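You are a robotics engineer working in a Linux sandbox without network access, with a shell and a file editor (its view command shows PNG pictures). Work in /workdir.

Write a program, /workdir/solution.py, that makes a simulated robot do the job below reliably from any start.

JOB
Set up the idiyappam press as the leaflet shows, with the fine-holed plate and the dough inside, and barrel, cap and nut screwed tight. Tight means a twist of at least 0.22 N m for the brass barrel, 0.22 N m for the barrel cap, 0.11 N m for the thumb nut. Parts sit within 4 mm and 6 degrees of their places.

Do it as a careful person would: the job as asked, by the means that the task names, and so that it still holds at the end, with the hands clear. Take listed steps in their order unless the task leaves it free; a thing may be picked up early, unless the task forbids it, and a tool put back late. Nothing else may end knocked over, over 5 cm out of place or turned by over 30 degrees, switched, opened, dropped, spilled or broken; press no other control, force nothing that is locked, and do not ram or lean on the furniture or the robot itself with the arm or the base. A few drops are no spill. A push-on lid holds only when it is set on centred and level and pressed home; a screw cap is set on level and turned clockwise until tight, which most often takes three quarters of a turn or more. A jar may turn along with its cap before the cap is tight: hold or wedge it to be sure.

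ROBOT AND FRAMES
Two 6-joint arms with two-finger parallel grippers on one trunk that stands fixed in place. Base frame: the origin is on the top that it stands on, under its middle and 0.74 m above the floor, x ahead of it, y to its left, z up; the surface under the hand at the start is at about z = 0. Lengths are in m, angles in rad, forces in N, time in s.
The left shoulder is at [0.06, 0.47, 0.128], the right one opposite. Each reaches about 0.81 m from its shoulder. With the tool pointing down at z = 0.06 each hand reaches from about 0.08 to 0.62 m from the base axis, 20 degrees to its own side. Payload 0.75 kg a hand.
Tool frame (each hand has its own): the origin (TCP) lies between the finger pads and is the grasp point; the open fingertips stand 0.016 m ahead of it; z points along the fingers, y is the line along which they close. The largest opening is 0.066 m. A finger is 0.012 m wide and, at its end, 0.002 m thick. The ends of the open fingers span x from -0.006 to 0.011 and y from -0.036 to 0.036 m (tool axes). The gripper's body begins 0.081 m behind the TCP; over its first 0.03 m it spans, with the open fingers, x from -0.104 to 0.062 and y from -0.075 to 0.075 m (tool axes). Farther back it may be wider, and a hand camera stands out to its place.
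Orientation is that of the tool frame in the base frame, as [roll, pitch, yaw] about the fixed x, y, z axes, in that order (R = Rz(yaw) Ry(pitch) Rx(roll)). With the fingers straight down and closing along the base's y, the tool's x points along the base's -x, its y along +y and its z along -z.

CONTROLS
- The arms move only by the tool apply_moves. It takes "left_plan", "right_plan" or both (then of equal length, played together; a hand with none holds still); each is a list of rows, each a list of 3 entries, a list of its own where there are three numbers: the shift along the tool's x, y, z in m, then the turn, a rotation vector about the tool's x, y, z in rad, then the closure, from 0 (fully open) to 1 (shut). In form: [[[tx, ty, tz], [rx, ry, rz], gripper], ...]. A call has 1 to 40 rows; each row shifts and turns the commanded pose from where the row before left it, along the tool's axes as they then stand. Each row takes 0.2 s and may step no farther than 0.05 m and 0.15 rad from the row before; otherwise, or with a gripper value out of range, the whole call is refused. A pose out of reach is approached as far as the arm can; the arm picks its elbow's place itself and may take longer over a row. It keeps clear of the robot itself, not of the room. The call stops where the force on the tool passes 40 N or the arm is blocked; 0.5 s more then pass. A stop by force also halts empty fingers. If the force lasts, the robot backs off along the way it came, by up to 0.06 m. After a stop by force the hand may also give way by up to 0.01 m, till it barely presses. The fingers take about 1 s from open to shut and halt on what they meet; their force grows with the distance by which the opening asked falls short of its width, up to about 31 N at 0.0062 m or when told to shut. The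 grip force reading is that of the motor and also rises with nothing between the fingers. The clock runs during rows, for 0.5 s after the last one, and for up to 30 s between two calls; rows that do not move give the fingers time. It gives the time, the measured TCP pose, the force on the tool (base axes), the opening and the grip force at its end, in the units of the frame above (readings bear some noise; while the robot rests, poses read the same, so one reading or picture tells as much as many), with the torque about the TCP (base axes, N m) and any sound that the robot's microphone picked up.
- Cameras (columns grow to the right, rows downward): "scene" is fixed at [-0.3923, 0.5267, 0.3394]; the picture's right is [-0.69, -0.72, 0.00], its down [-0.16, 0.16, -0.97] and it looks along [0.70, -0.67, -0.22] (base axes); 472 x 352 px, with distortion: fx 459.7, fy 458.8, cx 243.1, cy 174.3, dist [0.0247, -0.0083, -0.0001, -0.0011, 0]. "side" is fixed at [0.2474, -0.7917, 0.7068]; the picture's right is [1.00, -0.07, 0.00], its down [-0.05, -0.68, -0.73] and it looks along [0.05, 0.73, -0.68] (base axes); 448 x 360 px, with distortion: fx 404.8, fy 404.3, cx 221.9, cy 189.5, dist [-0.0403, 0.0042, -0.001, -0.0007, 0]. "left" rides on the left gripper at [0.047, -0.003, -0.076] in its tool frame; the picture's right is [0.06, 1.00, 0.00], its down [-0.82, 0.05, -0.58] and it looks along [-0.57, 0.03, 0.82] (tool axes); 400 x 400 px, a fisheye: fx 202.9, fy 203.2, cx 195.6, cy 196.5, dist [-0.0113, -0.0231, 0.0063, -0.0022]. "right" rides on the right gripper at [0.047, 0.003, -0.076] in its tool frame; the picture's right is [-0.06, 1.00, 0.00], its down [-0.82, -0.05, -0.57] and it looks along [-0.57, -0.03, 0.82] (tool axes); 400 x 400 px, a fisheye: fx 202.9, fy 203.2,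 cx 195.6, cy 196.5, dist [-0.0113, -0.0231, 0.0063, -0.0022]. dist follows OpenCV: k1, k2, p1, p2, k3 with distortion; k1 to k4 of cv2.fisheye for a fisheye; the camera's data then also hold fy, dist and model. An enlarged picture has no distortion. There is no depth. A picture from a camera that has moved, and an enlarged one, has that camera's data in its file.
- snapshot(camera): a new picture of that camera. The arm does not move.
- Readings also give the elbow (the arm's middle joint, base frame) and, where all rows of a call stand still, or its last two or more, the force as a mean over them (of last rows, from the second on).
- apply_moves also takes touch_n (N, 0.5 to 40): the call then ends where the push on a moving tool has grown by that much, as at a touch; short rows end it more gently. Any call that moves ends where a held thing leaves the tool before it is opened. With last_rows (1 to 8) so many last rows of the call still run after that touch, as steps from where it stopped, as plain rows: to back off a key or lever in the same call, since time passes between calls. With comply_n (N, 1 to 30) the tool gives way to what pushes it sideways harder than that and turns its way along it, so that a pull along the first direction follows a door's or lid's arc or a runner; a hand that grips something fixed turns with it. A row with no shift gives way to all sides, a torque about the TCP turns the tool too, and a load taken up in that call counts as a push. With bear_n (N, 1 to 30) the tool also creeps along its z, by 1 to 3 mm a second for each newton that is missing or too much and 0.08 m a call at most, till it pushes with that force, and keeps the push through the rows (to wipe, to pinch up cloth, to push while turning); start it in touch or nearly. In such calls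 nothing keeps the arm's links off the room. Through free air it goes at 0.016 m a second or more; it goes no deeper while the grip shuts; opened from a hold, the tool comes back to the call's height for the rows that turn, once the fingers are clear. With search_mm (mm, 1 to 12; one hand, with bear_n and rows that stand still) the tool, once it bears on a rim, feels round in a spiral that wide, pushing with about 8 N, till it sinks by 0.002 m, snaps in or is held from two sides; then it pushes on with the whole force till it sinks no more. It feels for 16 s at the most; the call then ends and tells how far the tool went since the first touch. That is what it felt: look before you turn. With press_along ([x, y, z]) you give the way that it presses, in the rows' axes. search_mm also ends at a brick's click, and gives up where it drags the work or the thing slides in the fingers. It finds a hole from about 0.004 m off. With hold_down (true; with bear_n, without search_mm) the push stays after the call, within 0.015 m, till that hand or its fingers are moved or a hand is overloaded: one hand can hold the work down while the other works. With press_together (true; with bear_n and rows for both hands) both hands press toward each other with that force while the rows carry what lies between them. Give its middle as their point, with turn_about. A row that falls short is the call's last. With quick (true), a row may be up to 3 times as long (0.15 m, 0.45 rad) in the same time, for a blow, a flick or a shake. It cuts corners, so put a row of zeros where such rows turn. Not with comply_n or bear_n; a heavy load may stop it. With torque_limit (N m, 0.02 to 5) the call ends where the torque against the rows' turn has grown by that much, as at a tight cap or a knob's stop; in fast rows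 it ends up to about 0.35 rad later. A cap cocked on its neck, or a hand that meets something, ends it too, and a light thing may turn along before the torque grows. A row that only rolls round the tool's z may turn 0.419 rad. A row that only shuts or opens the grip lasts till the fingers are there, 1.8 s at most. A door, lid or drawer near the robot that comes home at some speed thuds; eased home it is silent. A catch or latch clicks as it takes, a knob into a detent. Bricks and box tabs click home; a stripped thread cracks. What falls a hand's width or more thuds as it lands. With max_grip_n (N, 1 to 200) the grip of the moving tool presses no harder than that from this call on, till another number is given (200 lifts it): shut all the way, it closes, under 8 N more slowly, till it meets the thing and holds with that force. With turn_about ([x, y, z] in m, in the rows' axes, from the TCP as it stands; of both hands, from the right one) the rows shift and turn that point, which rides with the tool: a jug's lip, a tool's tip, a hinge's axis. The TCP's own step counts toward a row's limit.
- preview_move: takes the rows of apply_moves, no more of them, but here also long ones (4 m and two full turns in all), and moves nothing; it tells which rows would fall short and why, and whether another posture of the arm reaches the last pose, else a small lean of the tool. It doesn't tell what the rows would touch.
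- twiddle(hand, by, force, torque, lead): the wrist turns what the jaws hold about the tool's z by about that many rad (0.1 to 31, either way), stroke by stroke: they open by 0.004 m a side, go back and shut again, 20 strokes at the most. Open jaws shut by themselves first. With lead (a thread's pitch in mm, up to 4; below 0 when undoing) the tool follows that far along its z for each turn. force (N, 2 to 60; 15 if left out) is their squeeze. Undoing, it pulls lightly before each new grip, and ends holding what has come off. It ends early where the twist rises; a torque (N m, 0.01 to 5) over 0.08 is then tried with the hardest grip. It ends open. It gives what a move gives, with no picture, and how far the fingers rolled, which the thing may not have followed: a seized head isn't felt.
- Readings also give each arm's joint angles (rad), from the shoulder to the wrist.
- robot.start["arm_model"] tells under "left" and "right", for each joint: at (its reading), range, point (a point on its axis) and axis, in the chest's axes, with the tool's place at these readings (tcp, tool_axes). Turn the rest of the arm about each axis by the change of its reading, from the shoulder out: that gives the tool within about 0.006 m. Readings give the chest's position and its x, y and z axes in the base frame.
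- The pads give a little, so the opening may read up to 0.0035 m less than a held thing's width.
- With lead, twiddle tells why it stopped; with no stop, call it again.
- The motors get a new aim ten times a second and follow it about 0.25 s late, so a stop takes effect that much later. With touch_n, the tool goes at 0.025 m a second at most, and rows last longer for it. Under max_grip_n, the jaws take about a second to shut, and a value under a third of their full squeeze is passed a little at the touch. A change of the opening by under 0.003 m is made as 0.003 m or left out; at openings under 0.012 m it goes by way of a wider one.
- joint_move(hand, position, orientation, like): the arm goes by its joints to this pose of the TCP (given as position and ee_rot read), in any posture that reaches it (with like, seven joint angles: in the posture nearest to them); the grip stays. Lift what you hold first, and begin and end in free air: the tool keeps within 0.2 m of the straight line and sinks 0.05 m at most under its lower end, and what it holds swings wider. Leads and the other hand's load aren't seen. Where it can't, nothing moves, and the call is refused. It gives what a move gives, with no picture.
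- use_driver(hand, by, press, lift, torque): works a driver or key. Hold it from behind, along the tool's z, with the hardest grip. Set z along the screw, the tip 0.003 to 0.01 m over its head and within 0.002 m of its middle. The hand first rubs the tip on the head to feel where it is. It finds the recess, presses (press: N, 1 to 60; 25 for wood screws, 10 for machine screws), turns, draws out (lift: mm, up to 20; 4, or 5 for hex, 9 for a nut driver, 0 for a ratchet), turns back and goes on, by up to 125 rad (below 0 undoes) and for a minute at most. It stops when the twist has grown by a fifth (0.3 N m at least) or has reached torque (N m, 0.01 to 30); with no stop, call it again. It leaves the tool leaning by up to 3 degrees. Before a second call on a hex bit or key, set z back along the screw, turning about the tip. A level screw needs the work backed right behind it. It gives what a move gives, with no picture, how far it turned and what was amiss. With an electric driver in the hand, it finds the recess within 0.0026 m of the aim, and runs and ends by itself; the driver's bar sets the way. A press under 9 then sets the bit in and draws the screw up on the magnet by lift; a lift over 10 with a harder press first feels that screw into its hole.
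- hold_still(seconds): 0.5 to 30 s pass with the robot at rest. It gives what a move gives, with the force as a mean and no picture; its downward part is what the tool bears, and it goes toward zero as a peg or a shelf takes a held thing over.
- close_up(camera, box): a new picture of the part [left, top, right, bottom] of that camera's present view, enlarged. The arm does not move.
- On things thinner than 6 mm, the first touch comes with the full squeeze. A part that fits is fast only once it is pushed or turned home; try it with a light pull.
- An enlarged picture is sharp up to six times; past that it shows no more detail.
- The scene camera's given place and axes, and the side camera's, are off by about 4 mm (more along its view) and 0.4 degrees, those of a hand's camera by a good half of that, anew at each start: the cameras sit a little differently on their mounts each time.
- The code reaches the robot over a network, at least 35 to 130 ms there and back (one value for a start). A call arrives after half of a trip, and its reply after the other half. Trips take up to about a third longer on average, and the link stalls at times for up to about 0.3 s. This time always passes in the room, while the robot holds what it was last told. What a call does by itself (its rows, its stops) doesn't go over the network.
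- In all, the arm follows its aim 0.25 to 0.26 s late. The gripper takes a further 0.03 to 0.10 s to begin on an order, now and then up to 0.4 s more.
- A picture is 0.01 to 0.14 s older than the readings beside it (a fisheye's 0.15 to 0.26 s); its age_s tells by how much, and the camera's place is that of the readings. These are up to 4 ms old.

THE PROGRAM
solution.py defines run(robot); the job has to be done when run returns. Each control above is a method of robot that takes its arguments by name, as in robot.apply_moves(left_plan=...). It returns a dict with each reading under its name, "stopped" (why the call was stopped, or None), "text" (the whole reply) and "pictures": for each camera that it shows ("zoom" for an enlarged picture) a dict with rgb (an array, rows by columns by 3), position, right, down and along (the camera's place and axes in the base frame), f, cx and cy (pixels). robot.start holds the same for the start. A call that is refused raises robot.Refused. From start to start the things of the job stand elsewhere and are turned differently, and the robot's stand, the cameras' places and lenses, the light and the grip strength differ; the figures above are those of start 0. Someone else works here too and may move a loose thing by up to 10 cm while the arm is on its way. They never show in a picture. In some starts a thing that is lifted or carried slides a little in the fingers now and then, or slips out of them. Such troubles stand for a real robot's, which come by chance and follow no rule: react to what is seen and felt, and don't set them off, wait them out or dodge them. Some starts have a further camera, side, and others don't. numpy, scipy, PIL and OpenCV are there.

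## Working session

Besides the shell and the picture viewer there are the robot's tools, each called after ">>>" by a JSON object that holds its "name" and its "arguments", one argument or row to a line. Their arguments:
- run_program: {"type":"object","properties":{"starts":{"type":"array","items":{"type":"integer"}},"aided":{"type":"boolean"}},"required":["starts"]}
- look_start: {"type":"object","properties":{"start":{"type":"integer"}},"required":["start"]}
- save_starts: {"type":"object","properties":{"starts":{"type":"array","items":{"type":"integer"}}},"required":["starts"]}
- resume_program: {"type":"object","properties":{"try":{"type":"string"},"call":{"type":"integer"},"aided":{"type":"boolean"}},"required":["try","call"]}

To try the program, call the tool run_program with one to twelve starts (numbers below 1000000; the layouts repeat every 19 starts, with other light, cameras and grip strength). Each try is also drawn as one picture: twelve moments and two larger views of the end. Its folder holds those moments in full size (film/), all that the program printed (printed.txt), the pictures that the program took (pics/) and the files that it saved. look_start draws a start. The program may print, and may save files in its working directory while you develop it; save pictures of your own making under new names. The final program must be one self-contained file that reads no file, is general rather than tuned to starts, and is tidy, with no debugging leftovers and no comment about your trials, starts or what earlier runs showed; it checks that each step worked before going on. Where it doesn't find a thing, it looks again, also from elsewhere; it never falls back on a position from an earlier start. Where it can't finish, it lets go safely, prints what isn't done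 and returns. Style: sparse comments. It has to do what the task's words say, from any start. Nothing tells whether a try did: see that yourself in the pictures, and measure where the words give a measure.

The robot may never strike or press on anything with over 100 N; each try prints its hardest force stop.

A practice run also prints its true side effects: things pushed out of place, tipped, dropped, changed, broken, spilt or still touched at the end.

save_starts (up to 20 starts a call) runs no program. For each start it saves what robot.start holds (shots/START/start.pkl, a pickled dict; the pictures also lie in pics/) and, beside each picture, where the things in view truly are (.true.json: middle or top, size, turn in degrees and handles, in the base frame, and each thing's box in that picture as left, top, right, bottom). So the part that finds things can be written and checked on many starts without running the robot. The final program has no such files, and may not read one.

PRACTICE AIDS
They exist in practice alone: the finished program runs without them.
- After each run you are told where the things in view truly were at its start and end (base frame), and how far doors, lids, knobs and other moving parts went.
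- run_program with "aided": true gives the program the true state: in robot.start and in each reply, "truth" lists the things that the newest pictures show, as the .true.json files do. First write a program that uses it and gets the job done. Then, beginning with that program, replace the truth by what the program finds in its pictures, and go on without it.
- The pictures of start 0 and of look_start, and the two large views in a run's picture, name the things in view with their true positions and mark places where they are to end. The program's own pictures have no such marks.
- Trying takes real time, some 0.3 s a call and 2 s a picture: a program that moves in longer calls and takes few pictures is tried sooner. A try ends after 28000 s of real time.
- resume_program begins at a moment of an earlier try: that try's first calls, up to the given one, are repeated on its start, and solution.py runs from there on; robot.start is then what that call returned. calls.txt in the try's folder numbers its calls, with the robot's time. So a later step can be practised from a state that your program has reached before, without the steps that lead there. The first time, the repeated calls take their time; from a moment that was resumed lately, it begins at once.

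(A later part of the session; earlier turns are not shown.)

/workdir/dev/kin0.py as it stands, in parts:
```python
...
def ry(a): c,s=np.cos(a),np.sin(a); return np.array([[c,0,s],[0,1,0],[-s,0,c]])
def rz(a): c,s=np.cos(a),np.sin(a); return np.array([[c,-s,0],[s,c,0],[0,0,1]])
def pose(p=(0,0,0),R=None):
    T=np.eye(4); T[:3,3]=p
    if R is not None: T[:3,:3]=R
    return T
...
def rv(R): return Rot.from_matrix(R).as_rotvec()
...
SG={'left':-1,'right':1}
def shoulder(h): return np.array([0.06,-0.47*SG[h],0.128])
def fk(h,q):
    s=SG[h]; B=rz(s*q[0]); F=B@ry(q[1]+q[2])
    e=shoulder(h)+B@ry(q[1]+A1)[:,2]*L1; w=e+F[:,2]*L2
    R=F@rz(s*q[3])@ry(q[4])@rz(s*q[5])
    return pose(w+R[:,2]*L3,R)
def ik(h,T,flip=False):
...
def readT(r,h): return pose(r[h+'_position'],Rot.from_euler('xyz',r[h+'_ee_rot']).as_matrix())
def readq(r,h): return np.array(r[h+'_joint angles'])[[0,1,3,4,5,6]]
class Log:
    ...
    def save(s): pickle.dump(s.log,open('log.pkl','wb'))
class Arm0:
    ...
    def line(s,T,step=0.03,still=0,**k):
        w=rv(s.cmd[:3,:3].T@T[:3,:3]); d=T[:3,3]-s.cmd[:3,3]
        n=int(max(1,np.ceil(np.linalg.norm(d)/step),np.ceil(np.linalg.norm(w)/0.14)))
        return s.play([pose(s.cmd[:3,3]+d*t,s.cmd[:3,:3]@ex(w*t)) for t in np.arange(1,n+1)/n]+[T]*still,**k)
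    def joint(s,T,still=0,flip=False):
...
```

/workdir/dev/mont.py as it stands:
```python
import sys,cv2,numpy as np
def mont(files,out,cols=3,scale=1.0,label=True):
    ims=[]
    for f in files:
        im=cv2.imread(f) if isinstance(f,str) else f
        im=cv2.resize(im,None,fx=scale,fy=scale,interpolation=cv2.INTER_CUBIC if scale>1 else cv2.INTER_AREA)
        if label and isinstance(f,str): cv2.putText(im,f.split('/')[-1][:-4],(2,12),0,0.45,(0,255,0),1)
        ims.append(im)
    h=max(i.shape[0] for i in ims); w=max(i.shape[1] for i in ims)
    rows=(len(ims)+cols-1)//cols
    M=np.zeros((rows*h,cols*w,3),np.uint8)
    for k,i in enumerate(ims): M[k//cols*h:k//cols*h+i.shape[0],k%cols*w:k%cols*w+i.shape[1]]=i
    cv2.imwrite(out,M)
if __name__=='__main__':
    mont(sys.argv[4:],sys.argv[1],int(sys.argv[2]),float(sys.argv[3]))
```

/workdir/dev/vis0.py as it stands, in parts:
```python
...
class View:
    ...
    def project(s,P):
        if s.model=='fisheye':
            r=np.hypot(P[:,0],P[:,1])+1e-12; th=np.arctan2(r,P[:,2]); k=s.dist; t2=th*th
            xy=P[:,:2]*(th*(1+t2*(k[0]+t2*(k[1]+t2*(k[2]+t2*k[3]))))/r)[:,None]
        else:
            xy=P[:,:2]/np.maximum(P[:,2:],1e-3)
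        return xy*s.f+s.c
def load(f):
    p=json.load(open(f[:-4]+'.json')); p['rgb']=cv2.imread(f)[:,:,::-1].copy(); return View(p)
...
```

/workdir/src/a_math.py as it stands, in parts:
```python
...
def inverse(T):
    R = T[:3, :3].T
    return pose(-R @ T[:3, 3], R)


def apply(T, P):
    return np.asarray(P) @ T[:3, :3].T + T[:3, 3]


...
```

```bash
cd /workdir && cat > dev/t11.py <<'E'
import sys; sys.path.insert(0,'/workdir/dev')
from kin0 import *
np.set_printoptions(suppress=True,linewidth=220,precision=1)
rec=pickle.load(open('runs/008_start0/rec.pkl','rb'))
print('joint-ik std',np.array([readq(r,h)-ik(h,readT(r,h)) for h,qc,r in rec]).std(0)*1e3)
d=np.array([np.r_[fk(h,readq(r,h))[:3,3]-readT(r,h)[:3,3],rv(fk(h,readq(r,h))[:3,:3]@readT(r,h)[:3,:3].T)] for h,qc,r in rec])*1e3
np.set_printoptions(precision=2);print(d.mean(0),d.std(0))
print(rec[5][2]['text'])
np.set_printoptions(precision=0)
last=None
for i,(h,qc,r) in enumerate(rec):
    q=readq(r,h)
    if last is not None and (i//22 in(0,2)): print(i,'dcmd',(qc-last[0])*1e3,'dq',(q-last[1])*1e3,'err',(qc-q)*1e3)
    last=qc,q
L=pickle.load(open('runs/008_start0/log.pkl','rb'))
print([list(r['left_joint angles']) for n,k,r in L[10:16]]); print([list(r['left_ee_rot']) for n,k,r in L[10:16]]);print([list(r['left_position']) for n,k,r in L[10:16]])
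print(L[0][2]['pictures']['left'])
E
python3 dev/t11.py
```

```text
joint-ik std [0.7 1.  1.2 0.9 1.2 1. ]
[-0.07  0.03  0.04 -0.09  0.81  0.83] [0.26 0.19 0.34 1.19 1.14 1.07]
time_s: 12.8
left_position: [0.3001, 0.5003, 0.2386]
left_ee_rot: [-3.126, -0.005, 3.139]
left_ft_force: [3.0, 0.8, 1.0]
left_moment: [0.02, 0.01, 0.01]
left_gripper_width: 0.0659
left_grip_force: 0.0
left_joint angles: [-0.136, -0.382, 0.0, 1.92, 0.014, 1.611, -0.14]
left_elbow: [0.0039, 0.4622, 0.4289]
right_position: [0.3065, -0.3975, 0.2082]
right_ee_rot: [-3.141, 0.044, -3.124]
right_ft_force: [0.4, -0.4, 0.8]
right_moment: [0.05, -0.1, 0.0]
right_gripper_width: 0.0659
right_grip_force: 0.0
right_joint angles: [0.295, -0.361, 0.0, 2.005, -0.012, 1.457, 0.279]
right_elbow: [0.012, -0.485, 0.4301]
right joints allow a turn about the tool's z of: [2.618, -3.316]
chest position: [0.0001, -0.0001, 0.1279]
chest axes: [[1.0, 0.0, 0.0], [0.0, 1.0, 0.0], [0.0, 0.0, 1.0]]
1 dcmd [ 5.  4. -3. -5. -2.  0.] dq [ 2.  0.  0. -1. -3. -4.] err [  9.   8.   3. -11.  -7.   9.]
2 dcmd [-66.  -6. -44. -16.   2. -17.] dq [-63.   2. -30. -16.  -4. -17.] err [  6.   0. -11. -11.  -1.   9.]
3 dcmd [ 2.  4. -1.  5. -3.  1.] dq [ 0.  0. -2.  0.  0.  0.] err [ 7.  5. -9. -6. -4. 10.]
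4 dcmd [ 79.   4.  13. -10.   5.  12.] dq [75.  0.  0. -5.  0. 12.] err [ 11.   8.   4. -11.   1.  10.]
5 dcmd [-4. -1. -1.  2.  1.  1.] dq [0. 0. 0. 0. 0. 0.] err [ 7.  7.  3. -9.  2. 12.]
6 dcmd [-35.  -5.  39.  58. -21.  31.] dq [-28.   0.  34.  52. -12.  33.] err [ 0.  3.  8. -3. -7. 10.]
7 dcmd [ 5.  3.  1. -1.  6.  8.] dq [ 0.  0.  7.  2. -3.  7.] err [ 6.  6.  2. -6.  2. 10.]
8 dcmd [ 56.  33. -12. -66.  26. -29.] dq [ 56.  31.   0. -65.  22. -17.] err [  6.   8. -10.  -7.   5.  -2.]
9 dcmd [-5.  2.  2.  3. -5. -3.] dq [ 0.  4. -2.  0.  0. -2.] err [ 1.  5. -6. -4.  1. -2.]
10 dcmd [-51. -64.  33.  15.  13. -20.] dq [-51. -49.  22.  14.   7. -29.] err [ 1. -9.  5. -3.  7.  6.]
11 dcmd [ 6.  5.  3. -9.  0.  3.] dq [ 0. -2.  6. -3.  2.  1.] err [ 7. -2.  1. -9.  5.  8.]
12 dcmd [ 30.   9.  -0. -12. -25.  27.] dq [ 21.   3.   0.  -7. -17.  18.] err [ 16.   3.   1. -14.  -3.  17.]
13 dcmd [ 0.  8.  1. -3. -2. -4.] dq [ 4.  6.  0. -5. -6.  0.] err [ 12.   5.   1. -12.   1.  13.]
14 dcmd [-57.  23. -32.  68.  -1.  23.] dq [-49.  24. -19.  59.   0.  26.] err [  4.   5. -11.  -3.   1.  10.]
15 dcmd [-1.  6. -2. -3.  1.  4.] dq [ 0.  0. -2.  2.  0.  0.] err [  3.  11. -11.  -8.   2.  14.]
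16 dcmd [ 37. -37. -46. -64.  30. -22.] dq [ 28. -23. -46. -58.  27. -19.] err [ 12.  -3. -11. -14.   5.  12.]
17 dcmd [-1. -4.  3. -5. -3.  2.] dq [ 0.  0. -1. -5.  0.  3.] err [ 11.  -7.  -7. -14.   2.  11.]
18 dcmd [-60.  29.  15.  43. -12. -22.] dq [-56.  11.  14.  36. -13. -24.] err [ 8. 11. -5. -7.  4. 13.]
19 dcmd [ 3. -3.  6.  3.  3.  5.] dq [ 0.  0.  3.  2.  0. 10.] err [10.  8. -3. -6.  7.  8.]
20 dcmd [ 73.  14.  11. -41.  -5. -29.] dq [ 78.  14.  11. -38.   0. -22.] err [  5.   8.  -3. -10.   2.   1.]
21 dcmd [-6.  1. -2. -4. -4.  1.] dq [-7.  3.  0.  0. -3. -6.] err [  7.   6.  -5. -14.   1.   8.]
44 dcmd [ 250.  281. -430.  -24.  134.  250.] dq [ 246.  278. -433.  -28.  139.  250.] err [ 0. -0.  2.  0. -8.  1.]
45 dcmd [11.  4. -3. -5. -4. -0.] dq [ 9.  3. -2. -5. -3.  0.] err [ 2.  1.  1.  0. -9.  1.]
46 dcmd [-10. -42. -14.  46.  51.  11.] dq [ -2. -21.  -8.  38.  38.  14.] err [ -6. -20.  -5.   8.   3.  -2.]
47 dcmd [ -1.  -2. -12.   0.  -4.  -4.] dq [ -2.  -2. -13.   3.   4.  -2.] err [ -5. -20.  -4.   5.  -5.  -4.]
48 dcmd [-16.  39.  15. -72.   9.  32.] dq [-15.  11.   6. -68.   0.  26.] err [-6.  8.  5.  1.  4.  2.]
49 dcmd [-4.  2. -1.  1. -5.  3.] dq [-4.  7.  0.  0.  0.  0.] err [-5.  3.  4.  2. -1.  6.]
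50 dcmd [ 50.  -5.  44. -60.  -4. -23.] dq [ 45.  -2.  36. -52.   0. -15.] err [-0.  0. 12. -5. -5. -2.]
51 dcmd [-1. -3.  0.  2. -1. -2.] dq [ 0.  0.  2. -2.  0.  0.] err [-1. -2. 10. -2. -7. -4.]
52 dcmd [  1. -41.  12.  97. -26.  -5.] dq [  2. -21.  11.  88. -23.  -5.] err [ -2. -22.  11.   7.  -9.  -4.]
53 dcmd [-4.  3.  1. -2. -4.  1.] dq [ 2. -2.  5.  1. -7.  0.] err [ -7. -17.   7.   4.  -7.  -3.]
54 dcmd [ -3.  22. -17. -12.  26.  -1.] dq [-4.  0. -2. -8. 11.  1.] err [-7.  5. -7.  1.  9. -5.]
55 dcmd [ 1. -6.  3. -1.  1. -1.] dq [ 0.  0. -2. -2.  7.  0.] err [-5. -1. -3.  2.  3. -6.]
56 dcmd [-17. -18.  17. -32. -29.  15.] dq [-19.   0.   2. -30. -16.   6.] err [ -4. -19.  12.  -1. -10.   2.]
57 dcmd [ 6.  1. -1. -6. -1. -0.] dq [ 0.  0.  2. -7. -5.  0.] err [  2. -18.   9.   1.  -6.   2.]
58 dcmd [ 28.  41. -67.  99.  17. -28.] dq [ 32.  20. -56.  87.  12. -21.] err [-1.  3. -2. 13. -1. -5.]
59 dcmd [ 6. -0. -1.  1.  3.  4.] dq [ 1.  1. -4.  7.  2. -4.] err [4. 2. 0. 7. 1. 3.]
60 dcmd [-83.  35.  63. -61. -14.  -6.] dq [-78.  32.  60. -57. -11.   0.] err [-1.  4.  4.  3. -2. -3.]
61 dcmd [ 0. -3. -3.  3.  1. -2.] dq [ 0.  0.  0.  0.  0. -2.] err [-0.  2.  1.  6. -1. -2.]
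62 dcmd [ 52. -13. -48.  -9.  43.  44.] dq [ 54.   0. -35.  -5.  35.  37.] err [ -2. -11. -12.   2.   7.   4.]
63 dcmd [ 1.  5. -4. -6. -3.  0.] dq [  0.   0. -12.   0.   4.   2.] err [-1. -7. -5. -4. -1.  3.]
64 dcmd [-39. -51.   7.   5. -45.  -9.] dq [-38. -37.   1.  -2. -39.  -2.] err [ -2. -21.   2.   3.  -7.  -4.]
65 dcmd [ 3. -2. -1. -2.  2.  0.] dq [ 0. -2.  0. -2. -2. -4.] err [  1. -21.   1.   3.  -3.   0.]
[[-0.136, -0.382, 0.0, 1.92, 0.014, 1.611, -0.14], [-0.138, -0.382, 0.0, 1.922, 0.014, 1.611, -0.14], [-0.138, -0.382, 0.0, 1.922, 0.014, 1.609, -0.14], [-0.138, -0.382, 0.0, 1.922, 0.014, 1.609, -0.14], [-0.138, -0.382, 0.0, 1.922, 0.014, 1.609, -0.14], [-0.138, -0.382, 0.0, 1.922, 0.014, 1.609, -0.14]]
[[-3.126, -0.005, 3.139], [-3.126, -0.005, 3.139], [-3.126, -0.004, 3.139], [-3.126, -0.004, 3.139], [-3.126, -0.004, 3.139], [-3.126, -0.004, 3.139]]
[[0.3, 0.5003, 0.2386], [0.3, 0.5003, 0.2386], [0.3, 0.5003, 0.2386], [0.2999, 0.5003, 0.2386], [0.2999, 0.5003, 0.2386], [0.2999, 0.5003, 0.2386]]
{'position': array([0., 0., 0.]), 'right': array([-0.,  1.,  0.]), 'down': array([1., 0., 1.]), 'along': array([ 1.,  0., -1.]), 'f': 202.9, 'cx': 195.6, 'cy': 196.5, 'fy': 203.2, 'dist': array([-0., -0.,  0., -0.]), 'model': 'fisheye', 'age_s': 0.201, 'file': '000_left.png'}
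```

```bash
cd /workdir && cat > solution.py <<'E'
import sys; sys.path.insert(0,'/workdir/dev')
from kin0 import *
np.set_printoptions(suppress=True,linewidth=200,precision=2)
def run(robot):
    robot=Log(robot); rec=[]
    try: go(robot,rec)
    finally: robot.save(); pickle.dump(rec,open('rec.pkl','wb'))
def go(robot,rec):
    rng=np.random.default_rng(0)
    A={h:Arm0(robot,h) for h in SG}
    park={h:pose([0.3,-0.55*SG[h],0.24],ry(np.pi)) for h in SG}
    for h in SG: A[h].joint(park[h])
    for h in SG:
        a=A[h]; s=SG[h]
        a.r=robot.joint_move(hand=h,position=park[h][:3,3].tolist(),orientation=[np.pi,0,np.pi]); a.cmd=park[h]
        for p,t in (([0.3,-0.6,0.06],0),([0.42,-0.6,0.07],0),([0.3,-0.6,0.15],0),([0.3,-0.2,0.2],0),([0.25,-0.08,0.16],0),([0.25,-0.01,0.2],0),([0.27,0.08,0.22],0.7),([0.27,-0.1,0.22],1.2)):
            p=np.array(p)*[1,s,1]; az=np.arctan2(*(p-shoulder(h))[1::-1])
            T=pose(p,rz(az)@ry(np.pi-t)); a.joint(T); q=ik(h,T)
            d=rng.choice([-1,1],6)
            for k,st in enumerate((0.03,0.002,0.002,0.002,0.002,-0.05,-0.002,-0.002,-0.002,-0.002,0.045)):
                q=q+d*st
                a.line(fk(h,q)); rec.append((h,q.copy(),{k:v for k,v in a.r.items() if k!='pictures'},np.sign(d*st),k))
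        a.joint(park[h])
E
```

```text
(no output)
```

>>> {"name": "run_program", "arguments": {
  "starts": [0,8]
}}

```text
start 0: the program ran to its end; ended at 196 s after 199 calls; force stops 0; side effects: none; picture: runs/009_start0/film.png
truly, at the start (base frame, m): press stand middle [0.288, -0.08, 0.036], turned -119.0 degrees; fine-holed plate middle [0.416, 0.177, 0.026], turned -92.0 degrees; dough roll middle [0.211, 0.283, 0.027], turned -58.0 degrees; brass plunger middle [0.253, -0.29, 0.053], turned 158.0 degrees; cross handle middle [0.437, -0.178, 0.008], turned -89.0 degrees; brass barrel middle [0.24, 0.124, 0.029], turned 37.0 degrees; barrel cap middle [0.287, -0.397, 0.012], turned 59.0 degrees; thumb nut middle [0.536, -0.312, 0.01], turned -102.0 degrees; slotted plate middle [0.413, 0.097, 0.026], turned -62.0 degrees; plate rest middle [0.416, 0.177, 0.011], turned -92.0 degrees; star plate middle [0.418, 0.257, 0.026], turned -92.0 degrees; leaflet middle [0.645, -0.022, 0.133], turned -84.0 degrees; steel saucer middle [0.211, 0.283, 0.006], turned -58.0 degrees
truly, at the end (base frame, m): press stand middle [0.288, -0.08, 0.036], turned -119.0 degrees; fine-holed plate middle [0.416, 0.177, 0.026], turned -92.0 degrees; dough roll middle [0.211, 0.283, 0.027], turned -58.0 degrees; brass plunger middle [0.253, -0.29, 0.053], turned 158.0 degrees; cross handle middle [0.437, -0.178, 0.008], turned -89.0 degrees; brass barrel middle [0.24, 0.124, 0.029], turned 37.0 degrees; barrel cap middle [0.287, -0.397, 0.012], turned 59.0 degrees; thumb nut middle [0.536, -0.312, 0.01], turned -102.0 degrees; slotted plate middle [0.413, 0.097, 0.026], turned -62.0 degrees; plate rest middle [0.416, 0.177, 0.011], turned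 -92.0 degrees; steel saucer middle [0.211, 0.283, 0.006], turned -58.0 degrees; star plate middle [0.418, 0.257, 0.026], turned -92.0 degrees; leaflet middle [0.645, -0.022, 0.133], turned -84.0 degrees
time_s: 87.4
left_position: [0.2749, 0.1052, 0.2196]
left_ee_rot: [-3.023, 1.199, 2.224]
left_ft_force: [2.7, 1.0, -1.7]
left_moment: [0.19, -0.04, -0.09]
left_gripper_width: 0.0659
left_grip_force: 0.3
left_joint angles: [1.033, -0.286, 0.0, 2.346, 3.042, 0.119, -3.002]
left_elbow: [0.046, 0.4939, 0.433]
left hand out of reach, approached as far as the arm can: row 2 (row 2: joint 4, 6 at its end (1 is at the shoulder); short by 0.018 m and 0.07 rad)
right_position: [0.298, -0.5497, 0.2391]
right_ee_rot: [3.124, -0.005, 3.136]
right_ft_force: [0.4, 0.8, -1.2]
right_moment: [0.01, 0.01, -0.01]
right_gripper_width: 0.0659
right_grip_force: 0.0
right_joint angles: [-0.337, -0.349, 0.0, 1.892, 0.016, 1.609, -0.332]
right_elbow: [0.0159, -0.4546, 0.43]
left joints allow a turn about the tool's z of: [0.0, -6.109]
chest position: [0.0001, -0.0001, 0.1279]
chest axes: [[1.0, 0.0, 0.0], [0.0, 1.0, 0.0], [0.0, 0.0, 1.0]]
time_s: 97.5
left_position: [0.3104, 0.1172, 0.2384]
left_ee_rot: [-2.384, 1.178, 2.972]
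left_ft_force: [-0.1, -0.5, -2.5]
left_moment: [0.08, 0.11, 0.03]
left_gripper_width: 0.0659
left_grip_force: 0.1
left_joint angles: [0.944, -0.278, 0.0, 2.33, 3.033, 0.199, -2.765]
left_elbow: [0.0449, 0.4901, 0.4329]
left hand out of reach, approached as far as the arm can: row 3 (row 3: joint 4 at its end (1 is at the shoulder); short by 0.011 m and 0.105 rad)
right_position: [0.2979, -0.5498, 0.2391]
right_ee_rot: [3.124, -0.003, 3.136]
right_ft_force: [0.2, 0.1, -0.6]
right_moment: [0.02, 0.02, 0.0]
right_gripper_width: 0.0659
right_grip_force: 0.2
right_joint angles: [-0.337, -0.349, 0.0, 1.892, 0.016, 1.609, -0.332]
right_elbow: [0.0159, -0.4546, 0.43]
left joints allow a turn about the tool's z of: [0.175, -5.76]
chest position: [0.0001, -0.0001, 0.1279]
chest axes: [[1.0, 0.0, 0.0], [0.0, 1.0, 0.0], [0.0, 0.0, 1.0]]

start 8: the program ran to its end; ended at 191 s after 199 calls; force stops 0; side effects: none; picture: runs/009_start8/film.png
truly, at the start (base frame, m): press stand middle [0.276, 0.011, 0.036], turned -102.0 degrees; fine-holed plate middle [0.406, 0.279, 0.026], turned -93.0 degrees; dough roll middle [0.265, 0.39, 0.027], turned -75.0 degrees; brass plunger middle [0.425, -0.114, 0.053], turned -34.0 degrees; cross handle middle [0.212, -0.331, 0.008], turned -32.0 degrees; brass barrel middle [0.162, 0.207, 0.029], turned 140.0 degrees; barrel cap middle [0.221, -0.139, 0.012], turned -87.0 degrees; thumb nut middle [0.361, -0.242, 0.01], turned 86.0 degrees; slotted plate middle [0.401, 0.199, 0.026], turned -63.0 degrees; plate rest middle [0.406, 0.279, 0.011], turned -93.0 degrees; star plate middle [0.41, 0.359, 0.026], turned -93.0 degrees; leaflet middle [0.615, 0.096, 0.133], turned -94.0 degrees; steel saucer middle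 [0.265, 0.39, 0.006], turned -75.0 degrees
truly, at the end (base frame, m): press stand middle [0.276, 0.011, 0.036], turned -102.0 degrees; fine-holed plate middle [0.406, 0.279, 0.026], turned -93.0 degrees; dough roll middle [0.265, 0.39, 0.027], turned -75.0 degrees; brass plunger middle [0.425, -0.114, 0.053], turned -34.0 degrees; cross handle middle [0.212, -0.331, 0.008], turned -32.0 degrees; brass barrel middle [0.162, 0.207, 0.029], turned 140.0 degrees; barrel cap middle [0.221, -0.139, 0.012], turned -87.0 degrees; thumb nut middle [0.361, -0.242, 0.01], turned 86.0 degrees; slotted plate middle [0.401, 0.199, 0.026], turned -63.0 degrees; plate rest middle [0.406, 0.279, 0.011], turned -93.0 degrees; star plate middle [0.41, 0.359, 0.026], turned -93.0 degrees; steel saucer middle [0.265, 0.39, 0.006], turned -75.0 degrees; leaflet middle [0.615, 0.096, 0.133], turned -94.0 degrees
time_s: 84.8
left_position: [0.2724, 0.1017, 0.2153]
left_ee_rot: [-3.117, 1.19, 2.115]
left_ft_force: [2.0, -2.1, -1.5]
left_moment: [0.13, 0.09, 0.0]
left_gripper_width: 0.066
left_grip_force: 0.2
left_joint angles: [1.044, -0.274, 0.0, 2.344, 3.061, 0.117, -3.058]
left_elbow: [0.048, 0.491, 0.4329]
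left hand out of reach, approached as far as the arm can: row 1 (row 1: joint 4, 6 at its end (1 is at the shoulder); short by 0.008 m and 0.035 rad)
right_position: [0.3001, -0.5488, 0.2392]
right_ee_rot: [3.124, -0.007, 3.136]
right_ft_force: [0.5, 0.1, 0.1]
right_moment: [-0.01, -0.02, -0.03]
right_gripper_width: 0.066
right_grip_force: 0.1
right_joint angles: [-0.328, -0.344, 0.0, 1.887, 0.014, 1.611, -0.323]
right_elbow: [0.0171, -0.4557, 0.4309]
left joints allow a turn about the tool's z of: [0.0, -6.109]
chest position: [0.0001, 0.0001, 0.1281]
chest axes: [[1.0, 0.0, 0.0], [0.0, 1.0, 0.0], [0.0, 0.0, 1.0]]
time_s: 94.5
left_position: [0.3073, 0.114, 0.2354]
left_ee_rot: [-2.426, 1.166, 2.927]
left_ft_force: [0.6, -0.8, -2.7]
left_moment: [0.16, 0.07, 0.01]
left_gripper_width: 0.066
left_grip_force: 0.1
left_joint angles: [0.955, -0.272, 0.0, 2.323, 3.039, 0.178, -2.773]
left_elbow: [0.0458, 0.489, 0.4331]
left hand out of reach, approached as far as the arm can: row 3 (row 3: joint 4 at its end (1 is at the shoulder); short by 0.011 m and 0.105 rad)
right_position: [0.3, -0.5488, 0.2393]
right_ee_rot: [3.124, -0.005, 3.136]
right_ft_force: [0.4, 0.7, -1.0]
right_moment: [0.01, -0.03, 0.03]
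right_gripper_width: 0.066
right_grip_force: 0.1
right_joint angles: [-0.328, -0.344, 0.0, 1.887, 0.014, 1.611, -0.323]
right_elbow: [0.0171, -0.4549, 0.4311]
left joints allow a turn about the tool's z of: [0.349, -5.76]
chest position: [0.0001, 0.0001, 0.1281]
chest axes: [[1.0, 0.0, 0.0], [0.0, 1.0, 0.0], [0.0, 0.0, 1.0]]
```

```bash
cd /workdir && cat > dev/t12.py <<'E'
import sys; sys.path.insert(0,'/workdir/dev')
from kin0 import *
np.set_printoptions(suppress=True,linewidth=220,precision=1,sign=' ')
rec=pickle.load(open('runs/009_start0/rec.pkl','rb'))
for i in (0,11,44,55,88,88+44):
    R=rec[i:i+11]; print(R[0][0],np.round(R[0][1],2),R[0][3])
    print(np.array([(qc-ik(h,readT(r,h)))*1e3 for h,qc,r,d,k in R]).T)
E
python3 dev/t12.py
```

```text
left [-0.5 -0.1  2.3 -0.   0.9 -0. ] [ 1.  1.  1. -1. -1. -1.]
[[ -2.3  -1.6   1.5   3.5   0.3  -5.7  -5.6  -2.9  -4.8   0.1   4.8]
 [  1.7   0.4   1.8   2.4  -1.2 -17.7 -16.8 -17.6 -19.9 -18.2   0.9]
 [  5.2   3.3  -1.1  -0.3   1.5  -9.9 -11.1  -9.5  -9.5 -10.    0.8]
 [ -3.9  -3.3  -6.1  -7.6  -1.6   4.9   5.6   0.4   2.3  -1.5  -8.2]
 [-13.3  -8.   -0.8  -3.2  -5.   -3.3  -4.1  -2.7  -4.3  -0.5  -4.3]
 [ -5.8  -8.9  -3.5   2.2  -2.9   0.2  -0.    1.7   0.8   6.   -2.3]]
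left [-0.4  0.2  1.8  0.   1.1  0. ] [-1. -1. -1.  1.  1.  1.]
[[-11.   -5.6  -6.4  -5.7  -6.4   2.    0.7   1.9   4.6   1.9  -2.3]
 [-29.3 -30.5 -25.1 -26.  -27.1   0.5  -6.1  -3.8  -2.8  -2.6 -29.1]
 [ -9.8  -8.3 -10.8 -12.1 -14.   -2.2  -2.7  -1.5  -2.4  -3.5 -12.9]
 [  4.2  -1.5  -1.4   2.9   4.9  -7.6  -3.7  -1.1  -4.2   0.9   1.5]
 [ -2.9  -4.   -1.7  -0.5   0.5  -2.3  -2.1  -3.5  -2.7   1.5   3.5]
 [ -4.7  -1.   -0.   -2.4  -1.1   0.8  -0.3  -3.3  -4.2  -2.4   5.3]]
left [ 1.1  0.3  1.5 -0.   1.5  0. ] [-1.  1.  1. -1.  1.  1.]
[[ -6.4  -5.   -5.3  -3.2  -3.3  -2.7  -0.5  -1.2   1.6   3.5  -0.8]
 [ -6.1  -5.2  -3.2  -6.4  -3.8 -28.  -30.1 -27.7 -25.1 -27.2   0.8]
 [ -0.7  -4.5  -7.4  -2.9  -8.9 -18.5 -14.3 -15.7 -18.8 -18.7  -9.6]
 [ -0.7  -3.1  -0.7  -1.1  -3.3   5.4   1.4   4.2  -0.1   1.9  -3.5]
 [  4.9   6.8   5.4   2.    5.3  -3.5  -4.7   1.3   3.7   0.6  11.4]
 [ -0.6  -0.1  -2.7  -1.6   0.4  -5.6   1.5  -3.2   1.7  -0.4   4.7]]
left [ 1.2  0.5  0.9  0.   1.7  0. ] [ 1. -1. -1.  1. -1.  1.]
[[  3.1   5.3   5.6   3.6   1.6   0.3  -2.1  -3.7  -4.7  -2.4  -4. ]
 [-29.6 -31.6 -31.8 -33.8 -32.4  -0.1  -4.3  -3.2  -0.7  -3.3 -31.1]
 [-15.9 -11.4 -14.4 -10.2 -13.9  -8.5  -8.3 -11.3 -11.5  -8.6 -24.8]
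 [  5.2   3.5   1.7   3.2   3.6  -6.   -0.8  -1.6  -1.4  -2.8   3.8]
 [ -3.9  -5.2  -3.9  -4.8  -1.4   7.6   2.7   3.7   7.5   4.2   0.5]
 [  4.9   2.7   2.7  -0.3  -1.3  -1.3  -2.7  -2.1  -1.8   2.7  -3.9]]
right [-0.5 -0.1  2.3 -0.   0.9  0. ] [-1.  1.  1. -1. -1.  1.]
[[  3.6  -0.1   0.5  -1.4  -1.7   6.3   4.5   1.3   3.3   5.1  -6.7]
 [  3.9   3.8   1.3   1.8   3.2 -17.8 -19.9 -21.6 -19.6 -20.4   4.5]
 [  1.   -1.8  -1.8   0.2  -1.  -12.6  -7.5  -8.7  -9.1  -8.3  -1.3]
 [ -4.5  -4.1   2.5   0.4  -1.5   4.2   3.8   5.7  -0.6   1.4  -6.1]
 [-10.1  -3.4  -4.2  -6.7  -4.9   2.3  -0.7  -1.8  -1.6  -3.5  -8.5]
 [ 14.3   8.    0.4   2.6   4.1   3.6   2.1  -5.1   4.6   2.3   2. ]]
right [ 1.1  0.2  1.5  0.   1.4  0. ] [-1. -1.  1.  1. -1.  1.]
[[ -0.8  -2.5  -4.4  -3.1  -3.5   1.5   1.8   1.1   2.8   0.   -0.4]
 [-32.7 -30.6 -32.3 -30.7 -33.3  -5.   -9.2  -7.3 -10.6  -9.2 -31.3]
 [  1.   -1.7   0.1  -0.2   2.4 -14.2  -7.2  -9.1  -4.4  -5.5  -0. ]
 [  4.8   1.8   3.8   0.8   2.8  -5.1   0.    2.1   0.2   1.4   3.9]
 [ -7.6  -3.8  -6.   -5.9  -9.8   6.3  -1.4   0.6  -3.8  -1.   -4.2]
 [  3.4   4.7   6.8   3.    2.5  -2.3  -5.8  -7.   -8.2  -4.4   4.1]]
```

```bash
cd /workdir && cat > dev/t12.py <<'E'
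import sys; sys.path.insert(0,'/workdir/dev')
from kin0 import *
np.set_printoptions(suppress=True,linewidth=220,precision=1,sign=' ')
for run in('009_start0','009_start8'):
  rec=pickle.load(open(f'runs/{run}/rec.pkl','rb'))
  for hand in SG:
    R=[x for i,x in enumerate(rec) if x[0]==hand and (i%88)<66]
    E=np.array([(qc-ik(h,readT(r,h)))*1e3 for h,qc,r,d,k in R]); Q=np.array([x[1] for x in R]); D=np.array([x[3] for x in R])
    a3=0.3*np.sin(Q[:,1]+Q[:,2]); a2=a3+0.306*np.sin(Q[:,1]+0.196)
    print(run,hand)
    for j,x in enumerate((None,a2,a3,None,None,None)):
        A=np.c_[np.ones(len(Q)),D[:,j]] if x is None else np.c_[x,D[:,j],D[:,j]*x]
        if j==2: A=np.c_[x,D[:,j]]
        c=np.linalg.lstsq(A,E[:,j],rcond=None)[0]; print('  ',j+1,c,round((E[:,j]-A@c).std(),1))
E
python3 dev/t12.py; cat runs/007_start0/pics/067_zoom.json; python3 - <<'E'
import pickle
L=pickle.load(open('/workdir/runs/007_start0/log.pkl','rb'))
for n,k,r in L:
    if n=='close_up': print(r.keys()); print(r['text']); print(r['pictures']); break
E
cat > dev/t13.py <<'E'
exec(open('/workdir/dev/vis0.py').read())
ims=[]
for s,c in((0,'scene'),(0,'side'),(8,'scene'),(11,'scene'),(13,'scene'),(16,'scene')):
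    st=pickle.load(open(f'shots/{s}/start.pkl','rb')); v=View(st['pictures'][c]); im=cv2.resize(v.rgb[:,:,::-1],(0,0),fx=1.3,fy=1.3)
    for z in np.arange(0,0.6,0.05):
        u=v.project(apply(inverse(v.T),[[0,0,z]]))[0]*1.3; cv2.circle(im,tuple(int(x) for x in u),2,(0,255,0),-1)
        u=v.project(apply(inverse(v.T),[[-0.4*z,0,z]]))[0]*1.3; cv2.circle(im,tuple(int(x) for x in u),2,(0,0,255),-1)
    ims.append(cv2.resize(im,(600,460)))
cv2.imwrite('/tmp/m.png',np.vstack([np.hstack(ims[:3]),np.hstack(ims[3:])]))
E
python3 dev/t13.py
```

```text
009_start0 left
   1 [-1.   2.5] 2.5
   2 [-35.9   1.3  26.9] 2.2
   3 [-30.7   5.2] 3.5
   4 [-0.1  2.8] 2.4
   5 [-0.4  2.8] 3.5
   6 [-0.6  1.6] 2.8
009_start0 right
   1 [ 1.5  3.9] 4.7
   2 [-39.3   4.   20.4] 3.0
   3 [-22.9   4.9] 3.6
   4 [ 0.9  2.8] 2.4
   5 [-0.7  3.1] 3.9
   6 [-1.2  4.1] 7.1
009_start8 left
   1 [-0.3  2.6] 2.3
   2 [-34.9   4.1  19.9] 2.4
   3 [-35.6   5.1] 4.4
   4 [ 1.   2.3] 2.1
   5 [ 1.   2.6] 2.9
   6 [-0.1  3.6] 3.8
009_start8 right
   1 [ 0.7  2.6] 4.2
   2 [-43.7   1.8  26.4] 2.8
   3 [-19.7   7.9] 3.6
   4 [ 0.9  3.5] 2.4
   5 [-0.7  3.7] 2.9
   6 [-1.7  5.5] 4.2
{"position": [0.2785, -0.088, 0.205], "right": [-0.8325, 0.554, 0.0015], "down": [0.4532, 0.6794, 0.577], "along": [0.3187, 0.481, -0.8167], "f": 337.0, "cx": 217.0, "cy": 464.5, "age_s": 0.203}dict_keys(['stopped', 'text', '0.46 times; it has an f, cx and cy of its own', 'truth', 'pictures'])
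0.46 times; it has an f, cx and cy of its own
{'zoom': {'position': array([0.286 , 0.5965, 0.1872]), 'right': array([-0.0552,  0.9985,  0.0014]), 'down': array([0.9731, 0.0534, 0.2243]), 'along': array([ 0.2238,  0.0137, -0.9745]), 'f': 93.3, 'cx': 199.8, 'cy': 199.8, 'age_s': 0.19, 'file': '006_zoom.png'}}
```

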